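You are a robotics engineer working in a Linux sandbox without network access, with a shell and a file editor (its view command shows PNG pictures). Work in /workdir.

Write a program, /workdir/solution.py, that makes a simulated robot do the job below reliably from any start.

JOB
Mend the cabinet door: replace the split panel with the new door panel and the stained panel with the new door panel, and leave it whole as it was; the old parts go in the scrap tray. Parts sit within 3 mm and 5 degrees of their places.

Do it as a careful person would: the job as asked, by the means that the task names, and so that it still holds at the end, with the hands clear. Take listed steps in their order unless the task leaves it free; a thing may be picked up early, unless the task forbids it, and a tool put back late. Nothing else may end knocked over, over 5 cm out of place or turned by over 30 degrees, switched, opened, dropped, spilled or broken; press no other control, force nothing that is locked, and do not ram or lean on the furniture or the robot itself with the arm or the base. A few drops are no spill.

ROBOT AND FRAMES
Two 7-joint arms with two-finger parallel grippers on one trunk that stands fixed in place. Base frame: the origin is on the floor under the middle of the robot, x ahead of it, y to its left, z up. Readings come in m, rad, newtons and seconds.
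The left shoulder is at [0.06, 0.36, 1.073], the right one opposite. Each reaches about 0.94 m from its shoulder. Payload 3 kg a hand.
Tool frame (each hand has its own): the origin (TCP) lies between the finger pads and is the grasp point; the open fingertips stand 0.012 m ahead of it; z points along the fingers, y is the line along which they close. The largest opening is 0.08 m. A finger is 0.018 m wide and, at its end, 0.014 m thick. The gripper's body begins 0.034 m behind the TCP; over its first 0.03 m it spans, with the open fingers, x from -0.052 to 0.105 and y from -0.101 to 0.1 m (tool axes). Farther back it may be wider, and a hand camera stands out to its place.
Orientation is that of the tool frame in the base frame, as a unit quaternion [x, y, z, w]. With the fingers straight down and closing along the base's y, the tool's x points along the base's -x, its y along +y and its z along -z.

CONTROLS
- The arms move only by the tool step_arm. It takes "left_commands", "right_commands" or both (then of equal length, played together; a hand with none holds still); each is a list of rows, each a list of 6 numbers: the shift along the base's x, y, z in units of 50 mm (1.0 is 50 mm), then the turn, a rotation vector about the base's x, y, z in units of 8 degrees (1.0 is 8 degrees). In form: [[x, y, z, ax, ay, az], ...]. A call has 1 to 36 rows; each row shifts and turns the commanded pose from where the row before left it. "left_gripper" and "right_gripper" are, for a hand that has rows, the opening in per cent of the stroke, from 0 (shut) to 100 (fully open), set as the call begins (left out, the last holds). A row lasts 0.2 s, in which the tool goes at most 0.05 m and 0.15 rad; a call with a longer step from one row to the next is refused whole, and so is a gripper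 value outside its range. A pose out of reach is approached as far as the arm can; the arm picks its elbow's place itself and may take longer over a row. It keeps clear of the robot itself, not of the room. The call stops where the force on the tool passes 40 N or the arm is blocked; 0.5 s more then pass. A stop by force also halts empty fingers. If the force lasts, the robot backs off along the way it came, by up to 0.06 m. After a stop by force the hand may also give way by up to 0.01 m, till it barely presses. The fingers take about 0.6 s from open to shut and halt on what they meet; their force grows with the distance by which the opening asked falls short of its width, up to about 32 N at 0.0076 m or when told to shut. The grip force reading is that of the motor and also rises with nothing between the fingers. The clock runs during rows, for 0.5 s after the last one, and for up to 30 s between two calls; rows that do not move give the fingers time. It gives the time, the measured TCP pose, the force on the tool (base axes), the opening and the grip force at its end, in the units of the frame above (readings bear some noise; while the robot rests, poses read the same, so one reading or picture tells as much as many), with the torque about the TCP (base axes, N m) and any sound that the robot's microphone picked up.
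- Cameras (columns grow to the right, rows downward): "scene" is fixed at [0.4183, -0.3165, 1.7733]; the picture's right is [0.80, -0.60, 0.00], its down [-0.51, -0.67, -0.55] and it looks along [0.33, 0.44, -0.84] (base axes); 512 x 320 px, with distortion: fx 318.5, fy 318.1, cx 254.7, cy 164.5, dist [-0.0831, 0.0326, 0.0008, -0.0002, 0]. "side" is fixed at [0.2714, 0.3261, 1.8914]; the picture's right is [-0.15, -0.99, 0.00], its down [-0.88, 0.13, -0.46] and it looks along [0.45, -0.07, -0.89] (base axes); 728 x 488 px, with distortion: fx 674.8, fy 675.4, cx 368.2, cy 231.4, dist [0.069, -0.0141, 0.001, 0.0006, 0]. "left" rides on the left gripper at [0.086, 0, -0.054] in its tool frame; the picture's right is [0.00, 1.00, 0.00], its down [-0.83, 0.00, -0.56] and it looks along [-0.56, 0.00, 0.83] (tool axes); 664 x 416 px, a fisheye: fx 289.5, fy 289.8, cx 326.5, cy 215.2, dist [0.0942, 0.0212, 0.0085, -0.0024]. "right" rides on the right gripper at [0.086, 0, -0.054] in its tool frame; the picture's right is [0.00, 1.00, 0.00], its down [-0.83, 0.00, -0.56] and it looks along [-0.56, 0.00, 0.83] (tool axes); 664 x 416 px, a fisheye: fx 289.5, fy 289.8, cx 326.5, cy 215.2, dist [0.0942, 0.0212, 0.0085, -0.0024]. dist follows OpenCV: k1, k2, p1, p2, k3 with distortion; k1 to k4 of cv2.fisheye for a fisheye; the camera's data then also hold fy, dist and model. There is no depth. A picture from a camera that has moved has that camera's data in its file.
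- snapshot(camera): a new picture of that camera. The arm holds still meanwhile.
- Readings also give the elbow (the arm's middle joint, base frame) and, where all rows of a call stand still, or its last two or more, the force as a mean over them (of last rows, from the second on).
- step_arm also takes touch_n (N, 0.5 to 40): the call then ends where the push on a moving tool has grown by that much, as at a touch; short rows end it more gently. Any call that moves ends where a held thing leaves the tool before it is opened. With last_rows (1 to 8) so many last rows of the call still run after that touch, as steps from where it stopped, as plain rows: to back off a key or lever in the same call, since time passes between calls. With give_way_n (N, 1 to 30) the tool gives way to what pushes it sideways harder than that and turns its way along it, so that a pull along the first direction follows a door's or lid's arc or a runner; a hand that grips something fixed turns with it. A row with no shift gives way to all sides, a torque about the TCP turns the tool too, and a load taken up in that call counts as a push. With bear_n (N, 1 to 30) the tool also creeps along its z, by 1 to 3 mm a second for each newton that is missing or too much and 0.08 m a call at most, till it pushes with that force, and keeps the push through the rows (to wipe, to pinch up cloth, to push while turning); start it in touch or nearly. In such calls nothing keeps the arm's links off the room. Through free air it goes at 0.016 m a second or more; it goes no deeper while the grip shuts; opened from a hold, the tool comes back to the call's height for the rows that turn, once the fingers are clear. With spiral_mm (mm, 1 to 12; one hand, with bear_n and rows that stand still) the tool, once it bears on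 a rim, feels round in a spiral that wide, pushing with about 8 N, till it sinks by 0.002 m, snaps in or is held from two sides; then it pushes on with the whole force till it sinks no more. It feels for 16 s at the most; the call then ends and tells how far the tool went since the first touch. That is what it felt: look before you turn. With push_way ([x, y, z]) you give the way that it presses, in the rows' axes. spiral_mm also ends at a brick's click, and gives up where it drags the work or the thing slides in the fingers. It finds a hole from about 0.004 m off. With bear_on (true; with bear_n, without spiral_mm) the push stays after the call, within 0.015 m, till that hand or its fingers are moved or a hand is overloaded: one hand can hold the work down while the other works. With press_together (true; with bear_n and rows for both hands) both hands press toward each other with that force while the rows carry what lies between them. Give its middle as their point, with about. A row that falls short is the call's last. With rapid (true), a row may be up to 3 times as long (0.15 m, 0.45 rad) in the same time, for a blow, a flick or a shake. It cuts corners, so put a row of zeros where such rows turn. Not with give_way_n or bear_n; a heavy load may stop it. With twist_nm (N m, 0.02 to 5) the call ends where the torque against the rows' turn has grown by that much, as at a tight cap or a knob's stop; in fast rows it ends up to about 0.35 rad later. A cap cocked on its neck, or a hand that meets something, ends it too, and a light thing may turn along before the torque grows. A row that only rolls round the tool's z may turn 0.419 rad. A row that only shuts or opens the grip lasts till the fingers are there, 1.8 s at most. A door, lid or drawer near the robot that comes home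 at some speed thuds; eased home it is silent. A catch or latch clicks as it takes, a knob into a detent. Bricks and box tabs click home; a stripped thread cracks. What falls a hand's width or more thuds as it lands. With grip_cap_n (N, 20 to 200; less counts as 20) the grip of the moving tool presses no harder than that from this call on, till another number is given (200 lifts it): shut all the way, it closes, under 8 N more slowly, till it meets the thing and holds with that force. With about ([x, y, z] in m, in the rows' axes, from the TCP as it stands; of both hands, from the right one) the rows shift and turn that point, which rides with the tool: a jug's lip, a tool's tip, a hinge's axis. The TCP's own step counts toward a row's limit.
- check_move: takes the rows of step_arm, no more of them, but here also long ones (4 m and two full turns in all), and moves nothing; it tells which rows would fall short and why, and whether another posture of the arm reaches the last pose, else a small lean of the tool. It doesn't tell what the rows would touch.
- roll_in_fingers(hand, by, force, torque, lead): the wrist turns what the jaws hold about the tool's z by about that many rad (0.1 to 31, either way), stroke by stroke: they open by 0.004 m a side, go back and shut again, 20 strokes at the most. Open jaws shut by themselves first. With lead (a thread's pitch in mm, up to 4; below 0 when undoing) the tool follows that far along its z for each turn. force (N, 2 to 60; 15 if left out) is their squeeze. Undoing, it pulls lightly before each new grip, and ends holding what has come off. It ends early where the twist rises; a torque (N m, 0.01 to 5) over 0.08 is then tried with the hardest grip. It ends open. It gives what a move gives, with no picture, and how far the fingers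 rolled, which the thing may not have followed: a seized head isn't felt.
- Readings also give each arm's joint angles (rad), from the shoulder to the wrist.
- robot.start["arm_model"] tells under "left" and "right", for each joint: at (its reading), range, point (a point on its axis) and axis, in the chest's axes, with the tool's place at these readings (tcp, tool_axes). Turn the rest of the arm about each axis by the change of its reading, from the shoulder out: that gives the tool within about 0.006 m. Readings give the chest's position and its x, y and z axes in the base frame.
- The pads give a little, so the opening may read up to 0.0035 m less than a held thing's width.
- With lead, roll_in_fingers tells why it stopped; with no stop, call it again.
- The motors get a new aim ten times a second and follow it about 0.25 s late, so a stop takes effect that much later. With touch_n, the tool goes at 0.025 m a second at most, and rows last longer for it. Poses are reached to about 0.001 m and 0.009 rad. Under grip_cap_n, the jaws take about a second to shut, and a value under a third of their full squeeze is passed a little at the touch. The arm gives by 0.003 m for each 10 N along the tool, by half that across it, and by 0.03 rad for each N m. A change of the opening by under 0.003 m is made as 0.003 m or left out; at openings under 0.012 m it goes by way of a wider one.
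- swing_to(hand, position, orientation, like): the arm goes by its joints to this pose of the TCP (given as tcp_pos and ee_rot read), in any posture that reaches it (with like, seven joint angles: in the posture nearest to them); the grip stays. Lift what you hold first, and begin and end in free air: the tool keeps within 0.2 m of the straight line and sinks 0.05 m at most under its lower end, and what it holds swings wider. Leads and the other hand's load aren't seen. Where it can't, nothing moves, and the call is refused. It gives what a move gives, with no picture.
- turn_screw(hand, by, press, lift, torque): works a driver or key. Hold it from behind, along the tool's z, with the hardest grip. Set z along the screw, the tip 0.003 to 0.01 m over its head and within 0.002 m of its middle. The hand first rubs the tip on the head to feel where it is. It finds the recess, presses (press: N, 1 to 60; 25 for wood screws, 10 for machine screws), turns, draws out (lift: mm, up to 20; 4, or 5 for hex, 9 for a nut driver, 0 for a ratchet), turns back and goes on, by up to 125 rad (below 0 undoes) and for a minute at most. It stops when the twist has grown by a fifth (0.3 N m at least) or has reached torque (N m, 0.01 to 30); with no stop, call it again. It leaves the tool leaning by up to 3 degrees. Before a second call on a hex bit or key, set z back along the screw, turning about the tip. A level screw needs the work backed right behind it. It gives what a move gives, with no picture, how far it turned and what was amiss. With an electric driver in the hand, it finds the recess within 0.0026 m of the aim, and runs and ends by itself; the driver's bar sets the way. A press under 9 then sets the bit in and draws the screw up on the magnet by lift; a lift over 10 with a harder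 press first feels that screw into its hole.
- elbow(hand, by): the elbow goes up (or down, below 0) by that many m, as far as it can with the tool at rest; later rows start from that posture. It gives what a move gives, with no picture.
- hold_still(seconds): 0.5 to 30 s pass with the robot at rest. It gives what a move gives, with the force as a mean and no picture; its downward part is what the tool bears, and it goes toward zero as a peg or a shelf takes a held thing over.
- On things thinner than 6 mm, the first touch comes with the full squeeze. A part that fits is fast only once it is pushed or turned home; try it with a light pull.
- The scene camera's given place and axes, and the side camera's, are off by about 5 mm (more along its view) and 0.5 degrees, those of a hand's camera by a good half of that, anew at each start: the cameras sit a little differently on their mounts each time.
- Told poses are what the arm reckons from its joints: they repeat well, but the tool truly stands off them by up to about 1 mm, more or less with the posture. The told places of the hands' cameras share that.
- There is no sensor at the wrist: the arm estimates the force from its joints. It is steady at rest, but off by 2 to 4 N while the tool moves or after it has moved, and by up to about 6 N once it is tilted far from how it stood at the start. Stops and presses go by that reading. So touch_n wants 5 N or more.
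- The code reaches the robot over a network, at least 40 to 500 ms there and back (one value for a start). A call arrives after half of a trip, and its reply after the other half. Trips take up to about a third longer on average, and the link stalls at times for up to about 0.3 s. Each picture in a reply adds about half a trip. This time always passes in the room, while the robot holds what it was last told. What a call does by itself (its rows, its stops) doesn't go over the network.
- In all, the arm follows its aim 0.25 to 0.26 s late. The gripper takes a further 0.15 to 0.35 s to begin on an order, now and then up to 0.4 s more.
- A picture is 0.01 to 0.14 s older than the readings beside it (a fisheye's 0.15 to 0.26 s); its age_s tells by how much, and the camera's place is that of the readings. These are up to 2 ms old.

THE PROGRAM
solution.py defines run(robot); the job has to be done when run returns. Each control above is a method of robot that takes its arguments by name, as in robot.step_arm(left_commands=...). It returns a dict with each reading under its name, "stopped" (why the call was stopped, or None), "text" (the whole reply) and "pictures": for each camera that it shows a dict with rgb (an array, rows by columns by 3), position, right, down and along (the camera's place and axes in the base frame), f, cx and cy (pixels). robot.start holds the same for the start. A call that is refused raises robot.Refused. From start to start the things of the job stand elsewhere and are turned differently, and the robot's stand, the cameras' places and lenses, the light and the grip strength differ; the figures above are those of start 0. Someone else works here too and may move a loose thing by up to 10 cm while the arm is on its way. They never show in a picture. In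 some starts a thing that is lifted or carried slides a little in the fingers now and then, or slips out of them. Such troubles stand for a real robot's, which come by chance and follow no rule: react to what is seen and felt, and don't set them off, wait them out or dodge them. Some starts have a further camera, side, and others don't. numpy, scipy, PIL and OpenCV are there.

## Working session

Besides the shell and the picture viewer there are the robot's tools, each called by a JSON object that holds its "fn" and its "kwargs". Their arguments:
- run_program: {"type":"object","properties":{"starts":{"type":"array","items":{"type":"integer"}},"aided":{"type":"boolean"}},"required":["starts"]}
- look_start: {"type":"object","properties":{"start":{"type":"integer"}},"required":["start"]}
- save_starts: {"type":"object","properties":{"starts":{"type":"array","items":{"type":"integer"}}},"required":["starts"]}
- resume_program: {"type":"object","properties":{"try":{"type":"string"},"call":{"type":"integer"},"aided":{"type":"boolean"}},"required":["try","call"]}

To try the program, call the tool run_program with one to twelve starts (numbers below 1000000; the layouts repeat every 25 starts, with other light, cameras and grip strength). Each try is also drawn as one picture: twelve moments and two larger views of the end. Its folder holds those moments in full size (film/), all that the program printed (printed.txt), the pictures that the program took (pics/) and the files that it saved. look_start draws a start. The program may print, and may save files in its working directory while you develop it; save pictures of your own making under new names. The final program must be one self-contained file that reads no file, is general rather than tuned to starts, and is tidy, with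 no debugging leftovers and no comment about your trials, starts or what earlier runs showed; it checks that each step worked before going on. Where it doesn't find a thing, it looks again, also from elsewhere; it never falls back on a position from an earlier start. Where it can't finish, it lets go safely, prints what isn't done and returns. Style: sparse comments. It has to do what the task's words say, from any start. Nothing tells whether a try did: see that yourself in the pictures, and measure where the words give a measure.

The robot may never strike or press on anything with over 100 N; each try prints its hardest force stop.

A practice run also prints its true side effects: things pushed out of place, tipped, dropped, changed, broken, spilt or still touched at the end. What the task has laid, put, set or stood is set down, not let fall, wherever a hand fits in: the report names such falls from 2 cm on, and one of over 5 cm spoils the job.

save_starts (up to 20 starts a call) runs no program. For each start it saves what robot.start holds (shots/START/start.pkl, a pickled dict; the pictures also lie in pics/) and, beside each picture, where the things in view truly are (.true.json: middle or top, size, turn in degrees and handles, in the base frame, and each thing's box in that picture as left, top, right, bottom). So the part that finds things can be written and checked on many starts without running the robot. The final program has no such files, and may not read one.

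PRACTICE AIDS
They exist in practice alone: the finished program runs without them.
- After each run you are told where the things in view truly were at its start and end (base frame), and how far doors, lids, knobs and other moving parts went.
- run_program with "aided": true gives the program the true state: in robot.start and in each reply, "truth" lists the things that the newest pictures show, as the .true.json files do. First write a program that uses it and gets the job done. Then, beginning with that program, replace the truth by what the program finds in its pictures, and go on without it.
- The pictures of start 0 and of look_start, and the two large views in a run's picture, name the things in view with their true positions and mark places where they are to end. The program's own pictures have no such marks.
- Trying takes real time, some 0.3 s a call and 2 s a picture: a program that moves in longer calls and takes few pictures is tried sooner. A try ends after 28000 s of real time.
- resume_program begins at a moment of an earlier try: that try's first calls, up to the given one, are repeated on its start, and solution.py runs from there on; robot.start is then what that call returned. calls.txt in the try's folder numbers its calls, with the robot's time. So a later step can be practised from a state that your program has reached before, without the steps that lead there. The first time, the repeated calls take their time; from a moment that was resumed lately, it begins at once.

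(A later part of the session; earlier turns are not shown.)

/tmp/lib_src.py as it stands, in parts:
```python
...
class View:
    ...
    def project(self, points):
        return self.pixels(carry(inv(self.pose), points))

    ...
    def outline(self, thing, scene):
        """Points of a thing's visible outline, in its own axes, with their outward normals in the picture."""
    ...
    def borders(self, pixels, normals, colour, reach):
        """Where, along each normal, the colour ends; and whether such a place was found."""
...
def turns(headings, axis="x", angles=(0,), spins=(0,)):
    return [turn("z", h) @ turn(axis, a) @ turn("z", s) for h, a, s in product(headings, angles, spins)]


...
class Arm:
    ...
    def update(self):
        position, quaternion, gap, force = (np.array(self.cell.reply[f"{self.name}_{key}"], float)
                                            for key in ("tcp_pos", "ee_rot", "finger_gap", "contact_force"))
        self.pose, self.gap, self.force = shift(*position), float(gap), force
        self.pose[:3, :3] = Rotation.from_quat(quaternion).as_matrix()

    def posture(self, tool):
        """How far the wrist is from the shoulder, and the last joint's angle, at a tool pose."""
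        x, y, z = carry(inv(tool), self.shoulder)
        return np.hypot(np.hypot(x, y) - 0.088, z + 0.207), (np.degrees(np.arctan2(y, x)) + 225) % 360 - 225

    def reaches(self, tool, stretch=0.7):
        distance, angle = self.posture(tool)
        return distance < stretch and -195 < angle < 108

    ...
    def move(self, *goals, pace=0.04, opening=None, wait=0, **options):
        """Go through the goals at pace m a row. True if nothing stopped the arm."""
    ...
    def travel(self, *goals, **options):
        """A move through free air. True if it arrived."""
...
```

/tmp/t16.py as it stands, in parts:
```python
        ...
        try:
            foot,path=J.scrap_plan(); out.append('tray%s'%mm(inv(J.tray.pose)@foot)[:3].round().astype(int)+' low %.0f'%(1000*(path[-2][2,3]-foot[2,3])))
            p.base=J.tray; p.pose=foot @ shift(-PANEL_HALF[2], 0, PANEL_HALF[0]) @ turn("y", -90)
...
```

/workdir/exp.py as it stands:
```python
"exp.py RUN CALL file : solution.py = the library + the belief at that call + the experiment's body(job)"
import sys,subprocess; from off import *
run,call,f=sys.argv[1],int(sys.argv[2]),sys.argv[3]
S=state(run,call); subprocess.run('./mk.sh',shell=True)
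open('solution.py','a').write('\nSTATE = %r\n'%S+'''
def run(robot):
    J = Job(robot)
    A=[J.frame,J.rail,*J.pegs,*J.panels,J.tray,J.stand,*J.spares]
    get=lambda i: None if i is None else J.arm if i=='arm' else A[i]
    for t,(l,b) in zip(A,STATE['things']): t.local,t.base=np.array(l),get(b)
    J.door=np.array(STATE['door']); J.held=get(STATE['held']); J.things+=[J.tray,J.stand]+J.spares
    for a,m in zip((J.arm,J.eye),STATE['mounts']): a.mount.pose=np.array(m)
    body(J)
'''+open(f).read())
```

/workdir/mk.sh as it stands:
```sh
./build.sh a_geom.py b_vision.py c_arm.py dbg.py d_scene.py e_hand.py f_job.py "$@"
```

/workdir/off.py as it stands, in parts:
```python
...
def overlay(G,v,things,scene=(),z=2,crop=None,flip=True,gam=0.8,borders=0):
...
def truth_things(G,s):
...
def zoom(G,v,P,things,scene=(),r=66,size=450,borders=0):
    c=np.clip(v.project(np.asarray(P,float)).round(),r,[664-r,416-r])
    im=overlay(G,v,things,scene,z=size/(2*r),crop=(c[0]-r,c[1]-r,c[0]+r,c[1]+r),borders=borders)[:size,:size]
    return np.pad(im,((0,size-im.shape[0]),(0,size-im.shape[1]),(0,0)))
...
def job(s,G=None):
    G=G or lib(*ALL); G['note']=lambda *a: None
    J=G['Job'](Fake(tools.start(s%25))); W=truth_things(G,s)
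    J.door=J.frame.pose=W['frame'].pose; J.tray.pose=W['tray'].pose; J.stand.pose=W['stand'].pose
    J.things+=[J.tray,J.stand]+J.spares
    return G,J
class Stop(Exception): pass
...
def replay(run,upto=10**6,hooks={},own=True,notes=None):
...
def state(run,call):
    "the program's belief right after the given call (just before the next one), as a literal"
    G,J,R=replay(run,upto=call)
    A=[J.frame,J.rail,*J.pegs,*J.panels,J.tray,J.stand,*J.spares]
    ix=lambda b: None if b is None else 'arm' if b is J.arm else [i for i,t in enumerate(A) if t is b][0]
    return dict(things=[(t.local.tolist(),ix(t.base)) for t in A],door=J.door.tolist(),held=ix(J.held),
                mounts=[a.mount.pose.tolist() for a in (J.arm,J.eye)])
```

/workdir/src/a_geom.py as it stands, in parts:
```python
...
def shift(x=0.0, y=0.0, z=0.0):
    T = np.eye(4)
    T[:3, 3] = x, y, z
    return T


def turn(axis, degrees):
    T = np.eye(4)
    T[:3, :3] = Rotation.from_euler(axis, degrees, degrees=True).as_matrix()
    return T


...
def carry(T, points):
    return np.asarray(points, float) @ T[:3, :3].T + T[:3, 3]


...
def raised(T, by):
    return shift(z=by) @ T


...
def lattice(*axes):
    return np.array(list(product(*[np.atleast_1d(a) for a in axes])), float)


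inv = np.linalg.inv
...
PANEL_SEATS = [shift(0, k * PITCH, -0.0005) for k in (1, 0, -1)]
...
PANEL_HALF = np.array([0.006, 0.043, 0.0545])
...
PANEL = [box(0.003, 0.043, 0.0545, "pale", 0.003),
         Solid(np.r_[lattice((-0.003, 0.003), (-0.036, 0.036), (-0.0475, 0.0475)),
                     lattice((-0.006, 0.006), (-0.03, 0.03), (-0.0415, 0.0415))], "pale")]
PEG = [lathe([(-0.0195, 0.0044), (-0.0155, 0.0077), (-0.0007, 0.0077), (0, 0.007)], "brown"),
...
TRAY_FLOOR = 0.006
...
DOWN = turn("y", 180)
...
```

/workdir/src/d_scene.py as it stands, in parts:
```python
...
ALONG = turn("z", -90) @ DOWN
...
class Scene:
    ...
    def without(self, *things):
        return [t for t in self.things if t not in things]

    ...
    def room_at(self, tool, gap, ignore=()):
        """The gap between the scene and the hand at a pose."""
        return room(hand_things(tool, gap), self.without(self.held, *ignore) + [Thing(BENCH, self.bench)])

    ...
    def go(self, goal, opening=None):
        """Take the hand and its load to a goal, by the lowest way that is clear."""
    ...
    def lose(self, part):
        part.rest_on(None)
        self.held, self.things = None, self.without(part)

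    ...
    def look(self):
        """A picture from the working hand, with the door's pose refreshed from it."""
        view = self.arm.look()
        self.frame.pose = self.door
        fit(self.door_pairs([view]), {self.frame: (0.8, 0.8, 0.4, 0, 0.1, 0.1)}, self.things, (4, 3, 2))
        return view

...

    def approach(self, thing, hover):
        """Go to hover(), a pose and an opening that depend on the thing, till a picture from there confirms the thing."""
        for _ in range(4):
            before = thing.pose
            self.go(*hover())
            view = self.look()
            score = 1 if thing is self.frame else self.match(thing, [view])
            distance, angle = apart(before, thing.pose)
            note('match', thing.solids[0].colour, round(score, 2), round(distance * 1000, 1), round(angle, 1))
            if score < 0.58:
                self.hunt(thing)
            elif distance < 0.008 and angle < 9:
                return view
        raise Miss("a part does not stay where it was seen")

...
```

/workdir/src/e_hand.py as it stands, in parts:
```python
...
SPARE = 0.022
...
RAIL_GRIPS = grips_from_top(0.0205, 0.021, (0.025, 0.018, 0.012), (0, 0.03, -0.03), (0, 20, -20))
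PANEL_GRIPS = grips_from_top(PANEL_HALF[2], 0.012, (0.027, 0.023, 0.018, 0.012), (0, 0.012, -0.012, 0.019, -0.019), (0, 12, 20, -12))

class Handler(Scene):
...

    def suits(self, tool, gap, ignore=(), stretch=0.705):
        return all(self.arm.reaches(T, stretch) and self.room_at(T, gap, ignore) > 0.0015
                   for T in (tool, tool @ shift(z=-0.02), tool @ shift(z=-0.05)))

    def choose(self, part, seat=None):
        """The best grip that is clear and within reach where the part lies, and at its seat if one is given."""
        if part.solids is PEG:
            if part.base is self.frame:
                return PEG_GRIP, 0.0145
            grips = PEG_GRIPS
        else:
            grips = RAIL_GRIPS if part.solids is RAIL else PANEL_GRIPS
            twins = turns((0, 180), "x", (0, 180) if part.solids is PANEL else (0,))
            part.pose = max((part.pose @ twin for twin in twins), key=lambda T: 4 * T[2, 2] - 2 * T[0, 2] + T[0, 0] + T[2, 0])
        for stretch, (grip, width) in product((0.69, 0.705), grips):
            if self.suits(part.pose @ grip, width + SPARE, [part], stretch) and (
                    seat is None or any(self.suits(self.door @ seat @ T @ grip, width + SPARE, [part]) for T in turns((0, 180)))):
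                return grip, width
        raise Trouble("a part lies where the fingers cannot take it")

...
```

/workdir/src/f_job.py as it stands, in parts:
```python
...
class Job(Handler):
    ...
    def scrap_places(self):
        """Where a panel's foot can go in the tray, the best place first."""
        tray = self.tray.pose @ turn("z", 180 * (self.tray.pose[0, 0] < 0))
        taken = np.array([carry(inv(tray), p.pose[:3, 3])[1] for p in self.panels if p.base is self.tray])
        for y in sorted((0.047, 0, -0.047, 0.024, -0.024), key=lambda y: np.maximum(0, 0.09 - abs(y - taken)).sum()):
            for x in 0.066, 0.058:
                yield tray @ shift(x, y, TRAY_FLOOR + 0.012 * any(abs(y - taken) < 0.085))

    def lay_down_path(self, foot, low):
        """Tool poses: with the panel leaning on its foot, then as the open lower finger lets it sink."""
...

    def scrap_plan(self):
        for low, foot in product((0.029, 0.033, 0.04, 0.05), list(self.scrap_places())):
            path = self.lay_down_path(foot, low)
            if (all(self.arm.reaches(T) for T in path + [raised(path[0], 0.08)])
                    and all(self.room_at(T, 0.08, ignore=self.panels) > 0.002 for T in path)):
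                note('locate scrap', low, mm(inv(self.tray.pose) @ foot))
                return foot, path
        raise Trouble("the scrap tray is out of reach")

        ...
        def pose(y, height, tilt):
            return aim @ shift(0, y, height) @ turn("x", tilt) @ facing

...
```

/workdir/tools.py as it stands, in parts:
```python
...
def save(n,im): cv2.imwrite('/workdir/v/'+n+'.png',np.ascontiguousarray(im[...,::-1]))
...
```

View /workdir/runs/021_start33/film.png

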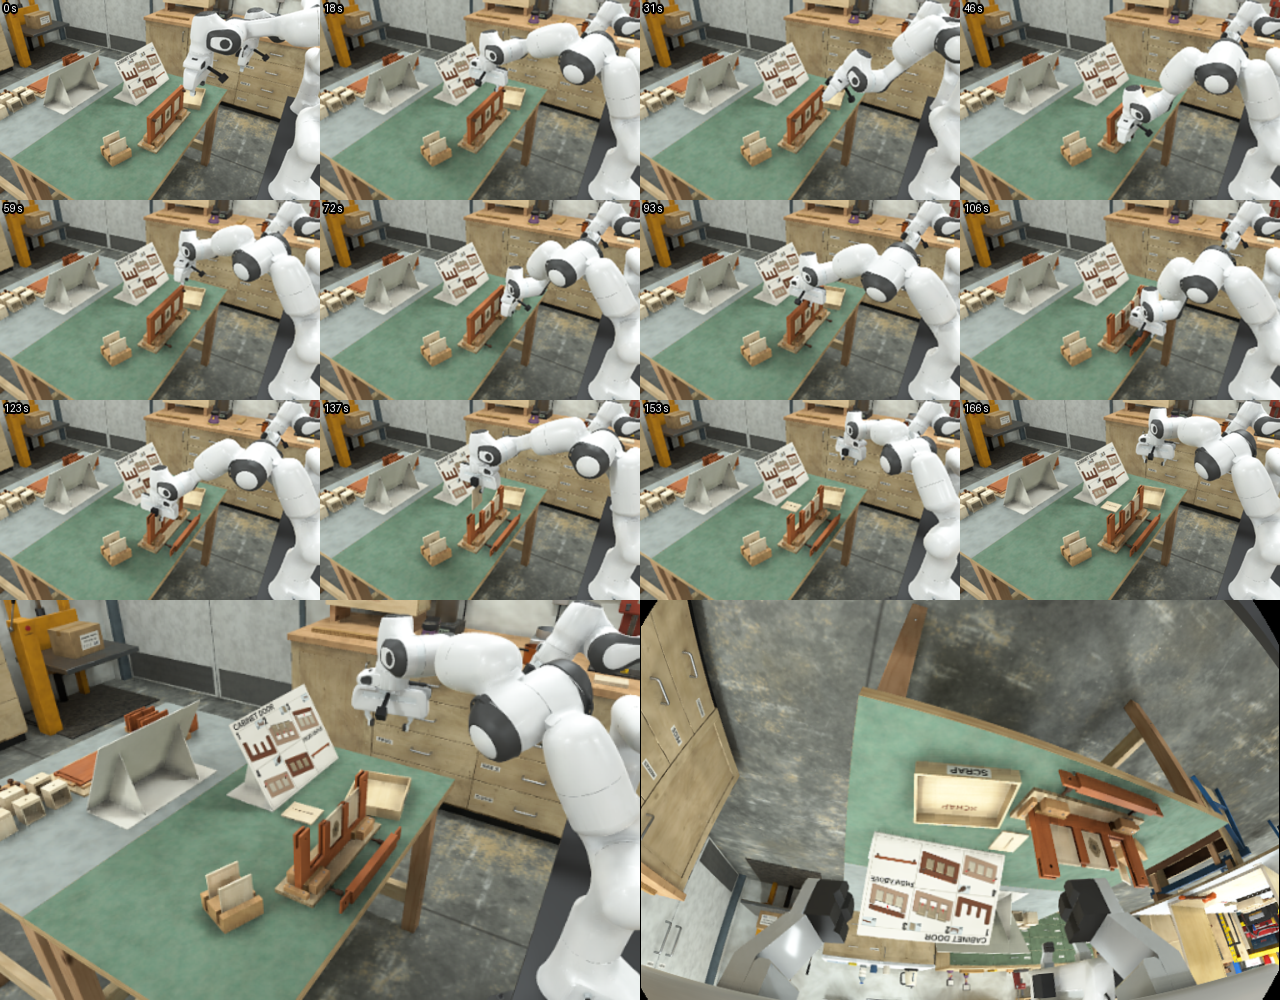

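```bash
cd /workdir && cat > /tmp/u2.py <<'E'
import sys; sys.path.insert(0,'/workdir')
from off import *
run=sys.argv[1]; ims=[]
def hk(G,J,R,o,part,seat=None):
    return o(part,seat)
cnt=[0]
def ap(G,J,R,o,thing,hover):
    v=o(thing,hover)
    if thing is J.stand and len(ims)<4:
        W=truth_things(G,int(run.split('start')[1])); p=sorted(J.spares,key=lambda p:p.pose[0,3])[0 if not cnt[0] else 1]; cnt[0]+=1
        b=p.pose
        tp=min((W['n0'],W['n1']),key=lambda t:G['apart'](t.pose,b)[0])
        print('before',G['mm'](G['inv'](tp.pose)@p.pose))
        t=G['fit']([(v,p)],{p:(0.7,5,0.5,0,0.7,0.7)},J.things); print(t,'after',G['mm'](G['inv'](tp.pose)@p.pose))
        ims.append(zoom(G,v,p.pose[:3,3],[p,J.stand],J.things,r=110,size=600,borders=4)); p.pose=b
    return v
for run in sys.argv[1:]:
    cnt[0]=0
    replay(run,upto=85,hooks={'approach':ap})
save('v/a.png',np.hstack(ims))
E
python3 /tmp/u2.py 021_start23 021_start30 2>&1 | tail
```

```text
before [ 0.8 -1.4 -1.9  0.   0.  -0.2]
[[ 85 110]] after [ 0.9 -4.2 -1.9 -0.  -0.  -0.2]
replay ended Stop(85)
before [-0.4 -1.9 -1.9  0.   0.  -0.4]
[[ 86 108]] after [-0.4 -4.8 -2.  -0.  -0.1 -0.5]
replay ended Stop(85)
```

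View /workdir/v/a.png

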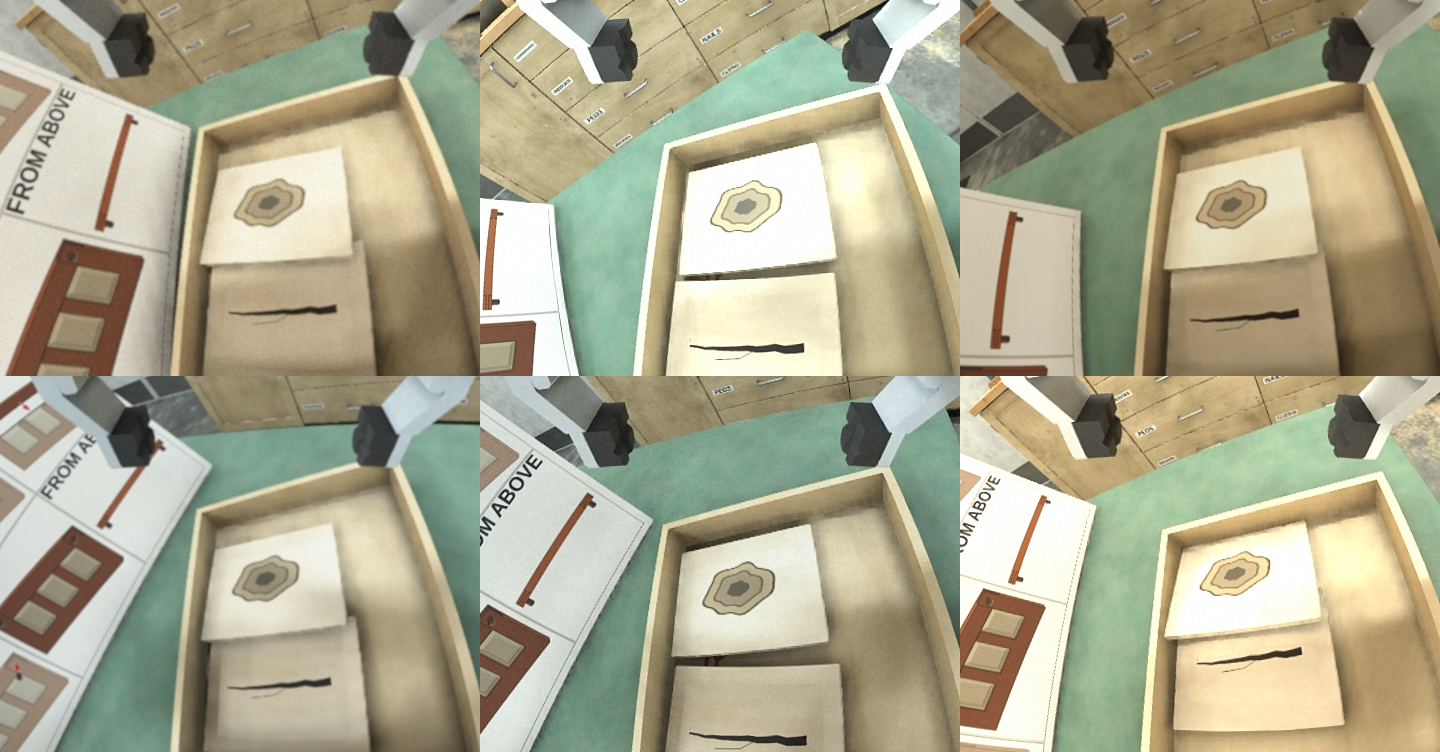

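```bash
cd /workdir && grep -n -A4 "def save" tools.py; grep -n -A8 "def grid" tools.py; ls -t v | head -3; ls v/v 2>/dev/null
```

```text
29:def save(n,im): cv2.imwrite('/workdir/v/'+n+'.png',np.ascontiguousarray(im[...,::-1]))
30-def grid(ims,n):
31-    ims=list(ims)
32-    while len(ims)%n: ims.append(np.zeros_like(ims[0]))
33-    return np.vstack([np.hstack(ims[i:i+n]) for i in range(0,len(ims),n)])
30:def grid(ims,n):
31-    ims=list(ims)
32-    while len(ims)%n: ims.append(np.zeros_like(ims[0]))
33-    return np.vstack([np.hstack(ims[i:i+n]) for i in range(0,len(ims),n)])
34-def plane(c,o,u,v,w,h,res,gam=0.7,tick=0.01):
35-    "metric view of the plane through o (top-left), u right, v down"
36-    u=np.array(u,float);v=np.array(v,float)
37-    im=ortho(c,o,u*res,v*res,int(w/res),int(h/res)); im=(255*(im/255.)**gam).astype(np.uint8)
38-    for i in range(int(w/tick)+1):
a.png
b.png
c.png
```

```bash
cd /workdir && sed -i "s#save('v/a.png'#save('a'#" /tmp/u2.py && python3 /tmp/u2.py 021_start23 021_start30 2>&1 | tail -1
```

```text
replay ended Stop(85)
```

View /workdir/v/a.png

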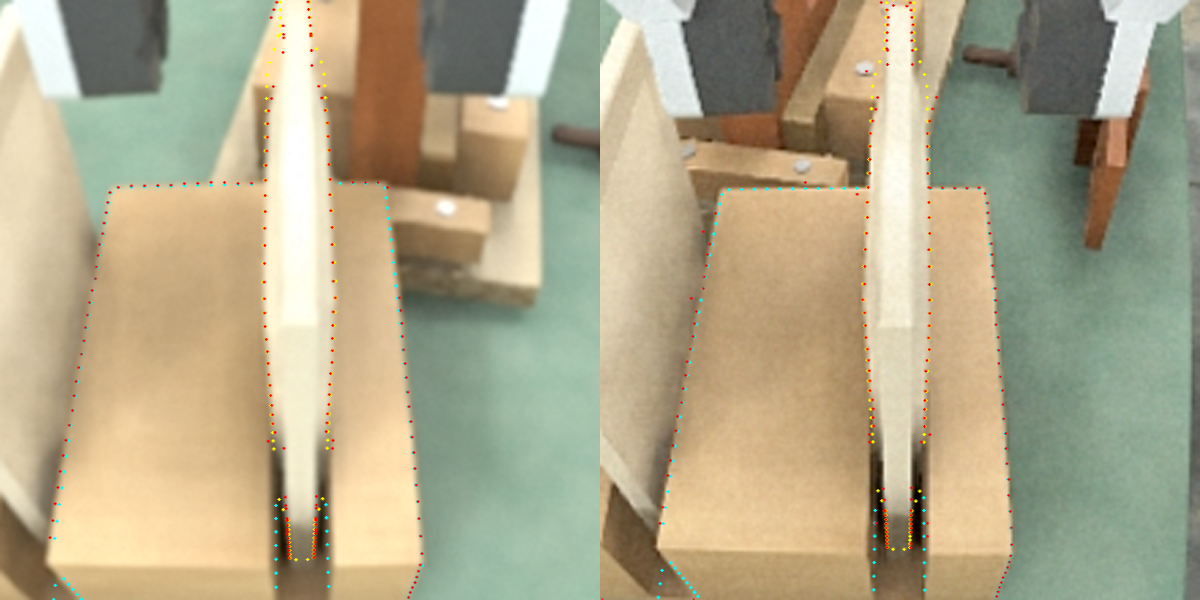

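```bash
cd /workdir && cat > /tmp/u3.py <<'E'
import sys; sys.path.insert(0,'/workdir')
from off import *
data=[]
def ap(G,J,R,o,thing,hover):
    v=o(thing,hover)
    if thing is J.stand:
        p=sorted(J.spares,key=lambda p:p.pose[0,3])[0]
        data.append((G,v,p.pose,G['Thing'](G['STAND'],J.stand.pose))); raise Stop()
    return v
for s in (23,30,25,26,29,35):
    replay('021_start%d'%s,hooks={'approach':ap})
for m0,m1 in [(7,13),(7,17),(7,21),(9,15),(9,19),(9,23),(11,17),(11,21),(11,25),(13,19),(13,23)]:
    res=[]
    for G,v,P,S in data:
        a,b=m0/1e3,m1/1e3; L=G['lattice']
        sol=[G['box'](0.003,0.043,0.0545,'pale',0.002),G['Solid'](np.r_[L((-.003,.003),(a-.043,.043-a),(a-.0545,.0545-a)),L((-.006,.006),(b-.043,.043-b),(b-.0545,.0545-b))],'pale',0.002)]
        t=G['Thing'](sol,P); G['fit']([(v,t)],{t:(0.7,5,2,0,0.7,0.7)},[S])
        p,n=v.outline(t,[S]); o,f=v.borders(v.project(G['carry'](t.pose,p)),n,'pale',3)
        k=f&(abs(p[:,0])>.0031)
        res.append((np.mean(np.minimum(abs(o[k]),2)),*G['mm'](G['inv'](P)@t.pose)[1:3]))
    res=np.array(res); print(m0,m1,res[:,0].mean().round(3),res[:,1],res[:,2])
E
python3 /tmp/u3.py 2>&1 | grep -v replay
```

```text
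7 13 0.57 [-3.2 -3.6 -4.  -4.2 -3.9 -3.6] [-1.9 -1.9 -2.5 -2.7 -2.8 -2.4]
7 17 0.519 [-0.4 -0.9 -0.8 -0.8 -1.1 -0.9] [-0.3 -0.3 -0.6 -0.8 -1.1 -0.8]
7 21 0.56 [ 2.3  1.5 -0.3  0.  -0.4 -0.4] [ 1.3  1.  -0.   0.5 -0.4 -0.4]
9 15 0.533 [-1.3 -2.  -2.4 -2.4 -2.3 -2.2] [-0.9 -1.  -1.6 -1.8 -1.9 -1.6]
9 19 0.454 [ 1.2  0.4 -0.5 -0.4 -0.6 -0.5] [ 0.8  0.4 -0.4 -0.5 -0.7 -0.5]
9 23 0.669 [ 3.1  2.  -0.2  0.  -0.2 -0.4] [ 1.9  1.4  0.3  1.2  1.1 -0.1]
11 17 0.412 [ 0.2 -0.7 -0.8 -0.8 -1.  -0.8] [-0.1 -0.3 -0.7 -1.  -1.1 -0.7]
11 21 0.473 [ 2.1  1.3 -0.1  0.1 -0.1 -0.2] [2.2 1.2 1.1 1.3 1.2 0.9]
11 25 0.869 [ 3.7  1.9 -0.2 -0.1 -0.2 -0.2] [1.8 1.3 0.7 1.1 1.2 0.9]
13 19 0.387 [ 0.5  0.3 -0.4 -0.1 -0.4 -0.4] [ 1.9  0.7  0.3  1.1  0.6 -0.1]
13 23 0.695 [ 3.4  1.8 -0.   0.  -0.1 -0.2] [1.4 1.5 1.4 1.2 1.6 1. ]
```

```bash
cd /workdir && sed -i 's/for m0,m1 in .*/for m0,m1 in [(11,18),(12,17),(12,18),(12,19),(13,17),(13,18),(14,18),(14,19),(15,18),(15,20),(16,17),(10,18)]:/' /tmp/u3.py && cat >> /tmp/u3.py <<'E'
ims=[]
for G,v,P,S in data[:4]:
    a,b=.013,.018; L=G['lattice']
    sol=[G['box'](0.003,0.043,0.0545,'pale',0.002),G['Solid'](np.r_[L((-.003,.003),(a-.043,.043-a),(a-.0545,.0545-a)),L((-.006,.006),(b-.043,.043-b),(b-.0545,.0545-b))],'pale',0.002)]
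    t=G['Thing'](sol,P); G['fit']([(v,t)],{t:(0.7,5,2,0,0.7,0.7)},[S])
    c=v.project(G['carry'](t.pose,[0,0.0,0.01])).round()
    ims.append(overlay(G,v,[],[S],z=4,crop=(c[0]-20,c[1]-130,c[0]+20,c[1]+130))[:1040,:160]); ims.append(overlay(G,v,[t],[S],z=4,crop=(c[0]-20,c[1]-130,c[0]+20,c[1]+130))[:1040,:160])
save('a',np.hstack([np.pad(i,((0,1040-len(i)),(0,0),(0,0))) for i in ims]))
E
python3 /tmp/u3.py 2>&1 | grep -v replay
```

```text
11 18 0.394 [ 0.8 -0.1 -0.6 -0.5 -0.8 -0.5] [ 0.4  0.1 -0.5 -0.7 -0.8 -0.4]
12 17 0.397 [ 0.1 -0.7 -0.8 -0.7 -0.9 -0.7] [-0.1 -0.2 -0.6 -0.8 -1.  -0.6]
12 18 0.386 [ 0.6 -0.2 -0.6 -0.5 -0.7 -0.5] [ 0.7  0.2 -0.4 -0.5 -0.6 -0.4]
12 19 0.392 [ 1.2  0.2 -0.4 -0.2 -0.4 -0.4] [1.2 0.6 0.2 0.6 0.6 0.1]
13 17 0.402 [-0.3 -0.7 -0.8 -0.7 -1.  -0.7] [-0.  -0.2 -0.6 -0.8 -1.  -0.6]
13 18 0.386 [ 0.3 -0.2 -0.6 -0.5 -0.7 -0.5] [ 0.8  0.2 -0.3 -0.5 -0.7 -0.4]
14 18 0.374 [-0.2 -0.2 -0.6 -0.5 -0.7 -0.5] [ 1.2  0.3 -0.3 -0.4 -0.6 -0.4]
14 19 0.38 [ 0.2  0.3 -0.4 -0.2 -0.4 -0.4] [ 2.2  0.7  0.1  0.6  0.5 -0.1]
15 18 0.369 [-0.1 -0.6 -0.7 -0.5 -0.7 -0.5] [ 1.4  0.3 -0.4 -0.5 -0.8 -0.3]
15 20 0.448 [ 0.9  0.8 -0.3 -0.  -0.3 -0.3] [ 2.7  0.9  0.5  0.8  0.7 -0. ]
16 17 0.375 [-0.4 -0.6 -0.8 -0.7 -1.  -0.8] [ 0.3 -0.1 -0.6 -0.8 -1.  -0.7]
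10 18 0.403 [ 0.8 -0.1 -0.6 -0.5 -0.9 -0.6] [ 0.3  0.1 -0.5 -0.7 -1.  -0.6]
```

View /workdir/v/a.png

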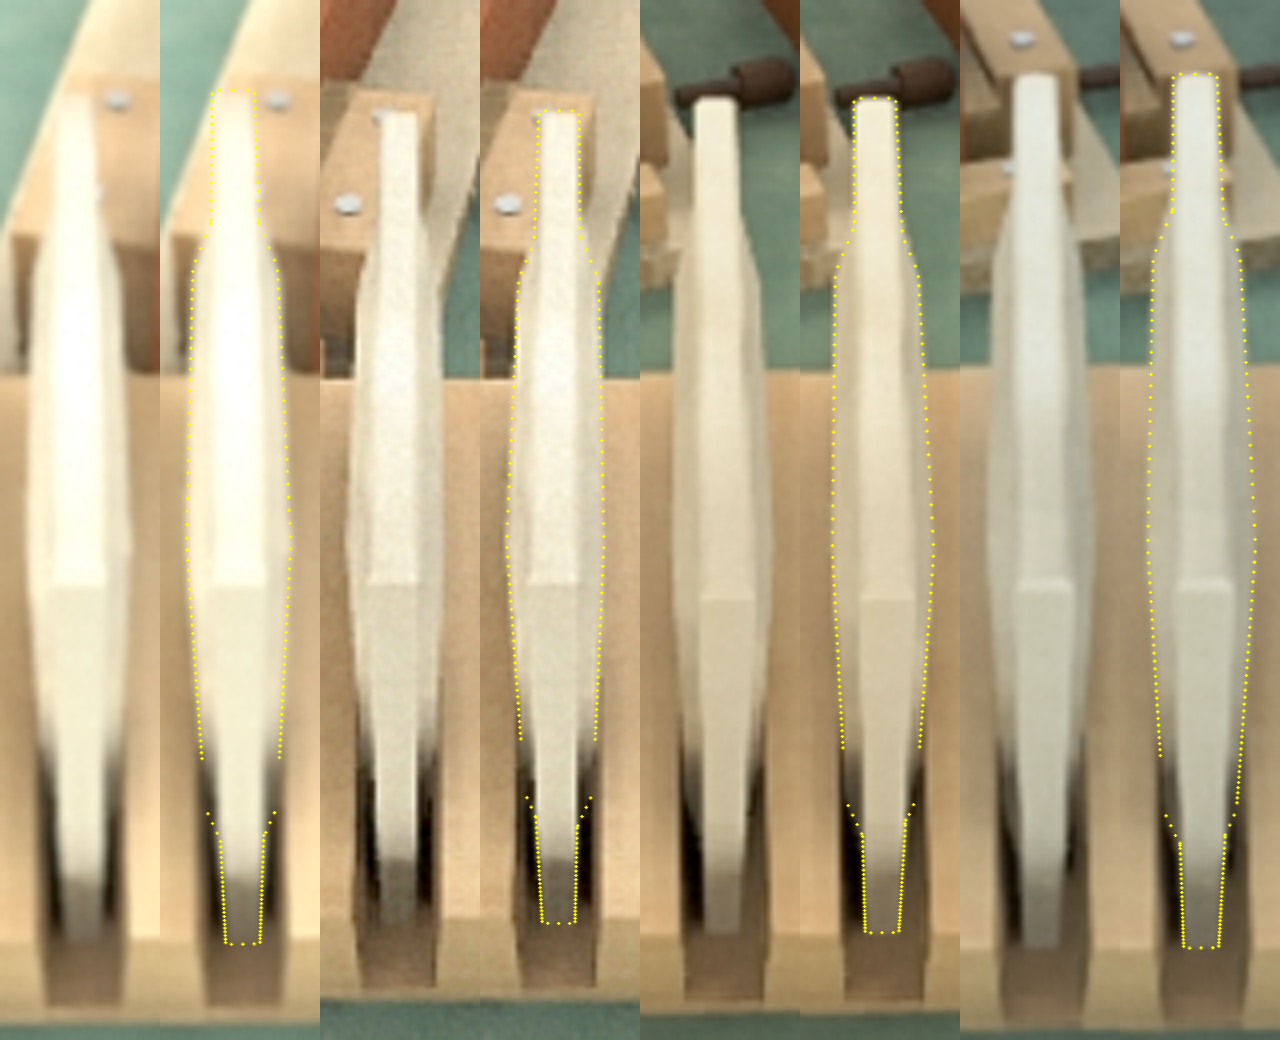

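```bash
cd /workdir && python3 - <<'E'
def rep(f,old,new):
    s=open(f).read(); assert old in s,(f,old); open(f,'w').write(s.replace(old,new))
rep('src/a_geom.py','(-0.036, 0.036), (-0.0475, 0.0475)','(-0.031, 0.031), (-0.0425, 0.0425)')
rep('src/a_geom.py','(-0.03, 0.03), (-0.0415, 0.0415)','(-0.025, 0.025), (-0.0365, 0.0365)')
E
cat > /tmp/u4.py <<'E'
import sys; sys.path.insert(0,'/workdir')
from off import *
def sp(G,J,R,o):
    try: return o()
    except G['Trouble']:
        mm=G['mm']; print(mm(J.tray.pose),mm(J.held.local))
        for low in (0.029,0.04,0.05):
          for foot in J.scrap_places():
            path=J.lay_down_path(foot,low)
            print(low,mm(G['inv'](J.tray.pose)@foot)[:3],[round(J.arm.posture(T)[0],3) for T in path+[G['raised'](path[0],.08)]],round(J.arm.posture(path[0])[1]),[round(1000*J.room_at(T,.08,ignore=J.panels),1) for T in path])
        raise Stop()
replay('021_start34',hooks={'scrap_plan':sp})
E
python3 /tmp/u4.py | sed 's/np.float64//g' | head -24
```

```text
[792.4 -87.  739.4   0.    0.    8.3] [  -0.7    0.1   26.4 -126.9 -127.4    0.8]
0.029 [ 66. -47.  18.] [(0.755), (0.752), (0.75), (0.749), (0.743), (0.749)] -39 [(25.4), (19.3), (13.8), (6.6), (12.8)]
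0.029 [ 58. -47.  18.] [(0.749), (0.746), (0.744), (0.743), (0.737), (0.743)] -38 [(27.9), (23.2), (16.1), (8.5), (9.1)]
0.029 [ 66. -24.  18.] [(0.739), (0.736), (0.734), (0.733), (0.727), (0.733)] -40 [(25.4), (19.3), (13.8), (6.6), (12.8)]
0.029 [ 58. -24.  18.] [(0.733), (0.73), (0.728), (0.727), (0.721), (0.727)] -39 [(27.8), (23.3), (16.1), (8.5), (9.1)]
0.029 [66. 47. 18.] [(0.692), (0.689), (0.687), (0.686), (0.679), (0.686)] -43 [(16.3), (13.0), (8.7), (6.6), (0.0)]
0.029 [58. 47. 18.] [(0.686), (0.683), (0.681), (0.68), (0.673), (0.68)] -43 [(11.3), (6.3), (3.7), (0.3), (-0.0)]
0.029 [66.  0. 18.] [(0.723), (0.72), (0.718), (0.717), (0.71), (0.717)] -41 [(25.4), (19.3), (13.8), (6.6), (12.8)]
0.029 [58.  0. 18.] [(0.717), (0.714), (0.712), (0.711), (0.705), (0.711)] -40 [(27.8), (23.3), (16.1), (8.5), (9.1)]
0.029 [66. 24. 18.] [(0.707), (0.704), (0.702), (0.701), (0.694), (0.701)] -42 [(22.9), (19.3), (13.8), (6.6), (12.8)]
0.029 [58. 24. 18.] [(0.701), (0.698), (0.696), (0.695), (0.689), (0.695)] -42 [(20.3), (20.5), (16.1), (8.5), (9.1)]
0.04 [ 66. -47.  18.] [(0.755), (0.753), (0.751), (0.75), (0.744), (0.749)] -39 [(25.4), (21.2), (18.2), (14.7), (20.5)]
0.04 [ 58. -47.  18.] [(0.749), (0.747), (0.746), (0.744), (0.739), (0.743)] -38 [(27.9), (25.1), (22.1), (17.6), (15.6)]
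0.04 [ 66. -24.  18.] [(0.739), (0.737), (0.735), (0.734), (0.728), (0.733)] -40 [(25.4), (21.2), (18.1), (14.7), (20.5)]
0.04 [ 58. -24.  18.] [(0.733), (0.731), (0.73), (0.728), (0.723), (0.727)] -39 [(27.8), (25.1), (22.1), (17.6), (15.6)]
0.04 [66. 47. 18.] [(0.692), (0.69), (0.689), (0.687), (0.681), (0.686)] -43 [(16.3), (14.5), (11.3), (10.0), (0.1)]
0.04 [58. 47. 18.] [(0.686), (0.684), (0.683), (0.681), (0.675), (0.68)] -43 [(11.3), (7.7), (6.3), (3.3), (0.0)]
0.04 [66.  0. 18.] [(0.723), (0.721), (0.719), (0.718), (0.712), (0.717)] -41 [(25.4), (21.2), (18.1), (14.7), (20.5)]
0.04 [58.  0. 18.] [(0.717), (0.715), (0.713), (0.712), (0.706), (0.711)] -40 [(27.8), (25.1), (22.1), (17.6), (15.6)]
0.04 [66. 24. 18.] [(0.707), (0.705), (0.703), (0.702), (0.696), (0.701)] -42 [(22.9), (21.2), (18.1), (14.7), (20.5)]
0.04 [58. 24. 18.] [(0.701), (0.699), (0.697), (0.696), (0.69), (0.695)] -42 [(20.3), (20.6), (20.4), (17.6), (15.6)]
0.05 [ 66. -47.  18.] [(0.755), (0.754), (0.753), (0.752), (0.747), (0.749)] -39 [(25.4), (23.2), (21.8), (20.7), (27.6)]
0.05 [ 58. -47.  18.] [(0.749), (0.748), (0.747), (0.747), (0.741), (0.743)] -38 [(27.9), (26.8), (25.8), (24.6), (22.4)]
0.05 [ 66. -24.  18.] [(0.739), (0.738), (0.737), (0.737), (0.731), (0.733)] -40 [(25.4), (23.2), (21.8), (20.7), (27.6)]
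```

```bash
cd /workdir && python3 - <<'E'
def rep(f,old,new):
    s=open(f).read(); assert old in s,(f,old); open(f,'w').write(s.replace(old,new))
rep('off.py',"return dict(things=[(t.local.tolist(),ix(t.base)) for t in A],","return dict(things=[(t.local.tolist(),ix(t.base)) for t in A],known=[t in J.things for t in A],gap=J.held_gap,")
rep('exp.py',"J.things+=[J.tray,J.stand]+J.spares","J.things=[J.things[1]]+[t for t,k in zip(A,STATE['known']) if k]; J.held_gap=STATE['gap']")
rep('src/e_hand.py','''    def suits(self, tool, gap, ignore=(), stretch=0.705):
        return all(self.arm.reaches(T, stretch) and self.room_at(T, gap, ignore) > 0.0015
''','''    def suits(self, tool, gap, ignore=(), stretch=0.71, margin=0.001):
        return all(self.arm.reaches(T, stretch) and self.room_at(T, gap, ignore) > margin
''')
rep('src/e_hand.py','''        for stretch, (grip, width) in product((0.69, 0.705), grips):
            if self.suits(part.pose @ grip, width + SPARE, [part], stretch) and (
                    seat is None or any(self.suits(self.door @ seat @ T @ grip, width + SPARE, [part]) for T in turns((0, 180)))):
''','''        for (stretch, margin), (grip, width) in product(((0.69, 0.006), (0.708, 0.006), (0.708, 0.003)), grips):
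            if self.suits(part.pose @ grip, width + SPARE, [part], stretch, 0.002) and (seat is None or any(
                    self.suits(self.door @ seat @ T @ grip, width + SPARE, [part], margin=margin) for T in turns((0, 180)))):
''')
rep('src/f_job.py','''        for y in sorted((0.047, 0, -0.047, 0.024, -0.024), key=lambda y: np.maximum(0, 0.09 - abs(y - taken)).sum()):
            for x in 0.066, 0.058:
                yield tray @ shift(x, y, TRAY_FLOOR + 0.012 * any(abs(y - taken) < 0.085))
''','''        rows = sorted((0.047, 0, -0.047, 0.024, -0.024), key=lambda y: np.maximum(0, 0.09 - abs(y - taken)).sum())
        for yaw, y, x in product((0, -10, -20), rows, (0.066, 0.058)):
            foot = shift(x, y, TRAY_FLOOR + 0.012 * any(abs(y - taken) < 0.085)) @ turn("z", yaw)
            if (abs(carry(foot, lattice((0, -2 * PANEL_HALF[2]), (-PANEL_HALF[1], PANEL_HALF[1]), 0))) < (0.074, 0.095, 1)).all():
                yield tray @ foot
''')
rep('src/f_job.py','''        for low, foot in product((0.029, 0.033, 0.04, 0.05), list(self.scrap_places())):
            path = self.lay_down_path(foot, low)
            if (all(self.arm.reaches(T) for T in''','''        for stretch, low, foot in product((0.7, 0.71), (0.029, 0.033, 0.04, 0.05), list(self.scrap_places())):
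            path = self.lay_down_path(foot, low)
            if (all(self.arm.reaches(T, stretch) for T in''')
rep('src/f_job.py',"mm(inv(self.tray.pose) @ foot))\n","mm(inv(self.tray.pose) @ foot), stretch)\n")
E
sed -i "s/mm(inv(J.tray.pose)@foot)\[:3\]/mm(inv(J.tray.pose)@foot)[[0,1,5]]/" /tmp/t16.py; ./mk.sh; python3 /tmp/t16.py; grep -n "inspect\|scrap" runs/021_start25/log.txt | head -8 | cut -c1-160
```

```text
[  0.    0.   -4.5 127.3 127.3  -0. ] [-12.5   0.    3.    0.  180.    0. ] 0.06500000000000002
[  0.    0.   -4.5 127.3 127.3  -0. ]
[-12.5   0.    6.1   0.  180.    0. ]
0 d27 y-19 t0 F | tray[58 47  0] low 49 | d12 y0 t-12  0.586 | d27 y0 t0  | tray[ 66 -24   0] low 45 | d27 y0 t0  0.659 2.0s
1 tray[58 47  0] low 49 | d12 y0 t-12  0.601 | tray[ 66 -24   0] low 45 | d27 y0 t0  0.674 1.9s
2 tray[58  0  0] low 49 | d12 y0 t-12  0.554 | tray[ 66 -47   0] low 45 | d27 y0 t0  0.627 1.9s
3 tray[58 47  0] low 49 | d12 y0 t-12  0.580 | tray[ 66 -24   0] low 45 | d27 y0 t0  0.638 1.8s
4 tray[58  0  0] low 49 | d12 y0 t-12  0.482 | tray[66 24  0] low 45 | d27 y0 t0  0.554 1.9s
5 tray[58  0  0] low 49 | d12 y0 t-12  0.520 | tray[66 47  0] low 45 | d27 y0 t0  0.583 1.9s
6 tray[58 47  0] low 49 | d12 y0 t-12  0.544 | tray[ 66 -24   0] low 45 | d27 y0 t0  0.596 1.8s
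7 tray[58 47  0] low 49 | d12 y0 t-12  0.550 | tray[ 66 -24   0] low 45 | d27 y0 t0  0.612 2.0s
8 tray[58  0  0] low 49 | d12 y0 t-12  0.647 | tray[66 47  0] low 45 | d18 y-19 t-12  0.689 1.7s
9 tray[58 24  0] low 49 | d12 y0 t-12  0.514 | tray[66 47  0] low 45 | d27 y0 t0  0.563 1.9s
10 tray[58 47  0] low 49 | d12 y0 t-12  0.555 | tray[ 66 -24   0] low 45 | d27 y0 t0  0.628 2.2s
11 tray[58 47  0] low 49 | d12 y0 t-12  0.569 | tray[ 66 -24   0] low 45 | d27 y0 t0  0.642 2.2s
12 tray[58 47  0] low 49 | d12 y0 t-12  0.577 | tray[ 66 -24   0] low 45 | d27 y0 t0  0.650 2.1s
13 tray[58 47  0] low 49 | d12 y0 t-12  0.535 | tray[ 66 -24   0] low 45 | d27 y0 t0  0.604 2.1s
14 tray[58 47  0] low 49 | d12 y0 t-12  0.564 | tray[ 66 -24   0] low 45 | d27 y0 t0  0.635 2.1s
15 tray[58 47  0] low 49 | d12 y0 t-12  0.578 | tray[ 58 -24   0] low 45 | d27 y0 t0  0.642 1.4s
16 tray[58 47  0] low 49 | d12 y0 t-12  0.490 | tray[66  0  0] low 45 | d27 y0 t0  0.562 2.0s
17 tray[58  0  0] low 49 | d12 y0 t-12  0.546 | tray[ 66 -47   0] low 45 | d27 y0 t0  0.614 1.9s
18 tray[58 47  0] low 49 | d12 y0 t-12  0.643 | tray[ 66 -24   0] low 45 | d27 y-12 t0  0.706 2.0s
19 tray[58 47  0] low 49 | d12 y0 t-12  0.574 | tray[ 66 -24   0] low 45 | d27 y0 t0  0.646 1.9s
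20 tray[58 47  0] low 49 | d12 y0 t-12  0.639 | tray[ 66 -24   0] low 45 | d27 y0 t0  0.689 1.8s
21 tray[58  0  0] low 49 | d12 y0 t-12  0.497 | tray[66 47  0] low 45 | d27 y0 t0  0.568 1.8s
22 tray[58 47  0] low 49 | d12 y0 t-12  0.646 | tray[58 24  0] low 45 | d18 y-19 t-12  0.689 1.6s
23 tray[58  0  0] low 49 | d12 y0 t-12  0.590 | tray[ 66 -47   0] low 45 | d27 y0 t0  0.649 1.8s
24 tray[58 47  0] low 49 | d12 y0 t-12  0.640 | tray[ 66 -24   0] low 45 | d18 y-12 t-12  0.687 2.0s
61:#59 119s grasp:990<pick:1003<scrap:1199 l [0.7105, 0.3719, 0.8687] F [2.0, 0.6, 0.5] g 0.0341
63:#61 127s shove:1009<pick:1004<scrap:1199 l [0.7103, 0.3714, 1.0341] F [0.0, 0.1, -2.0] g 0.0121
65:#63 132s travel:586<inspect:910<scrap:1201 r [0.53, 0.1713, 1.1202] F [-1.3, 0.1, 1.1] g 0.08
66:#66 136s travel:586<inspect:912<scrap:1201 r [0.3595, -0.2602, 1.1206] F [-1.4, 2.3, 1.3] g 0.08
68:locate scrap 0.033 [58. 47.  6.  0.  0. -0.]
72:locate scrap 0.033 [58. 47.  6.  0.  0. -0.]
73:#70 149s scrap:1204<persist:1099<mend:1366 l [0.7567, -0.0159, 0.83] F [2.1, -1.1, 0.0] g 0.0121
74:#71 151s scrap:1205<persist:1099<mend:1366 l [0.7573, -0.016, 0.8182] F [1.2, 0.6, 1.1] g 0.0121
```

```bash
cd /workdir && cat > /tmp/u5.py <<'E'
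import sys; sys.path.insert(0,'/workdir')
from off import *
G,J=job(0); globals().update({k:v for k,v in G.items() if not k.startswith('__')})
J.things=J.without(J.rail,*J.pegs,J.panels[0])
for d in (0.027,0.024,0.021):
  for off in (0.012,0.016,0.019,0.021):
    row=[]
    for tilt in (0,6,-6,12,-12):
        g=shift(0,off,.0545-d)@turn('x',tilt)@ALONG
        T=J.door@PANEL_SEATS[0]@turn('z',180)@g
        row.append(round(1000*min(J.room_at(T@shift(z=-k),.034) for k in (0,.02,.05)),1))
    print(d,off,row)
E
python3 /tmp/u5.py | sed 's/np.float64//g'
```

```text
0.027 0.012 [(-3.3), (-10.1), (1.5), (-11.7), (-4.3)]
0.027 0.016 [(0.7), (-6.1), (4.4), (-13.0), (-4.1)]
0.027 0.019 [(3.7), (-3.1), (4.4), (-10.5), (-4.1)]
0.027 0.021 [(5.7), (-1.1), (4.6), (-8.5), (-4.3)]
0.024 0.012 [(-3.3), (-9.8), (1.6), (-11.4), (-1.4)]
0.024 0.016 [(0.7), (-5.8), (5.2), (-12.8), (-1.8)]
0.024 0.019 [(3.7), (-2.8), (6.7), (-9.8), (-1.8)]
0.024 0.021 [(5.7), (-0.8), (6.5), (-7.9), (-1.5)]
0.021 0.012 [(-3.3), (-9.5), (1.6), (-11.8), (0.8)]
0.021 0.016 [(0.7), (-5.5), (5.3), (-12.2), (0.8)]
0.021 0.019 [(3.7), (-2.5), (6.9), (-9.2), (0.8)]
0.021 0.021 [(5.7), (-0.5), (6.5), (-7.3), (0.8)]
```

```bash
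cd /workdir && sed -i 's/(0, 0.012, -0.012, 0.019, -0.019)/(0, 0.012, -0.012, 0.02, -0.02)/' src/e_hand.py && sed -i 's/((0.69, 0.006), (0.708, 0.006), (0.708, 0.003))/((0.69, 0.004), (0.708, 0.004), (0.708, 0.002))/' src/e_hand.py && python3 /tmp/t16.py | cut -d'|' -f2,4 | sed 's/0\.[0-9]*//g; s/[0-9.]*s$//' | sort | uniq -c
cat > ex/lay.py <<'E'
def body(J):
    arm = J.arm
    foot = shift(0.70, 0.80, 0.74)
    path = J.lay_down_path(foot, 0.029)
    J.go(raised(path[0], 0.08)); arm.move(raised(path[0], 0.012), pace=0.01); arm.move(path[0], pace=0.002, touch_n=6)
    J.lose(J.held)
    for o in 0.03, 0.055, 0.08: arm.move(opening=o, wait=1)
    arm.move(*path[1:], pace=0.004, touch_n=10, wait=2)
    arm.travel(raised(arm.aim, 0.09), pace=0.02)
    arm.travel(shift(0.62, 0.8, 0.9) @ DOWN); arm.look()
E
python3 exp.py 021_start25 66 ex/lay.py
```

```text
      1  d27 y20 t0   | d23 y-12 t-12   
      2  d27 y20 t0   | d23 y-20 t-12   
      1  d27 y20 t0   | d27 y-12 t0   
     20  d27 y20 t0   | d27 y0 t0   
      1  tray[58  0  0] low 49 | d27 y0 t0  
      1 [         -4.5 127.3 127.3  - ]
      1 [         -4.5 127.3 127.3  - ] [-12.5       3.      18     ] 
      1 [-12.5       6.1     18     ]
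replay ended Stop(66)
```

{"fn": "resume_program", "kwargs": {"try": "021_start25", "call": 66, "aided": true}}

```text
start 25: the program ran to its end; ended at 161 s after 10 calls; force stops 0; side effects: none; picture: runs/022_start25/film.png
truly, at the start (base frame, m): door rail middle [0.71, 0.29, 0.911], turned -90.0 degrees; door panel middle [0.708, 0.621, 0.802], turned -108.0 degrees; door panel middle [0.765, 0.603, 0.802], turned -108.0 degrees; door panel middle [0.71, 0.189, 0.841], turned -90.0 degrees; walnut peg middle [0.7, 0.449, 0.911], turned -90.0 degrees; walnut peg middle [0.7, 0.131, 0.911], turned -90.0 degrees; split panel middle [0.71, 0.391, 0.841], turned -90.0 degrees; stained panel middle [0.71, 0.29, 0.841], turned -90.0 degrees; scrap tray inside top [0.727, -0.075, 0.746], turned -102.0 degrees; scrap tray middle [0.727, -0.075, 0.757], turned -102.0 degrees
truly, at the end (base frame, m): door rail middle [0.588, 0.29, 0.761], turned -90.0 degrees; door panel middle [0.708, 0.621, 0.802], turned -108.0 degrees; door panel middle [0.765, 0.603, 0.802], turned -108.0 degrees; door panel middle [0.71, 0.189, 0.841], turned -90.0 degrees; walnut peg middle [0.631, 0.413, 0.747], turned -90.0 degrees; walnut peg middle [0.632, 0.167, 0.747], turned -90.0 degrees; split panel middle [0.657, 0.8, 0.746], turned 87.0 degrees; stained panel middle [0.71, 0.29, 0.841], turned -90.0 degrees; scrap tray inside top [0.727, -0.075, 0.746], turned -102.0 degrees; panel stand middle [0.737, 0.612, 0.764], turned -108.0 degrees
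```

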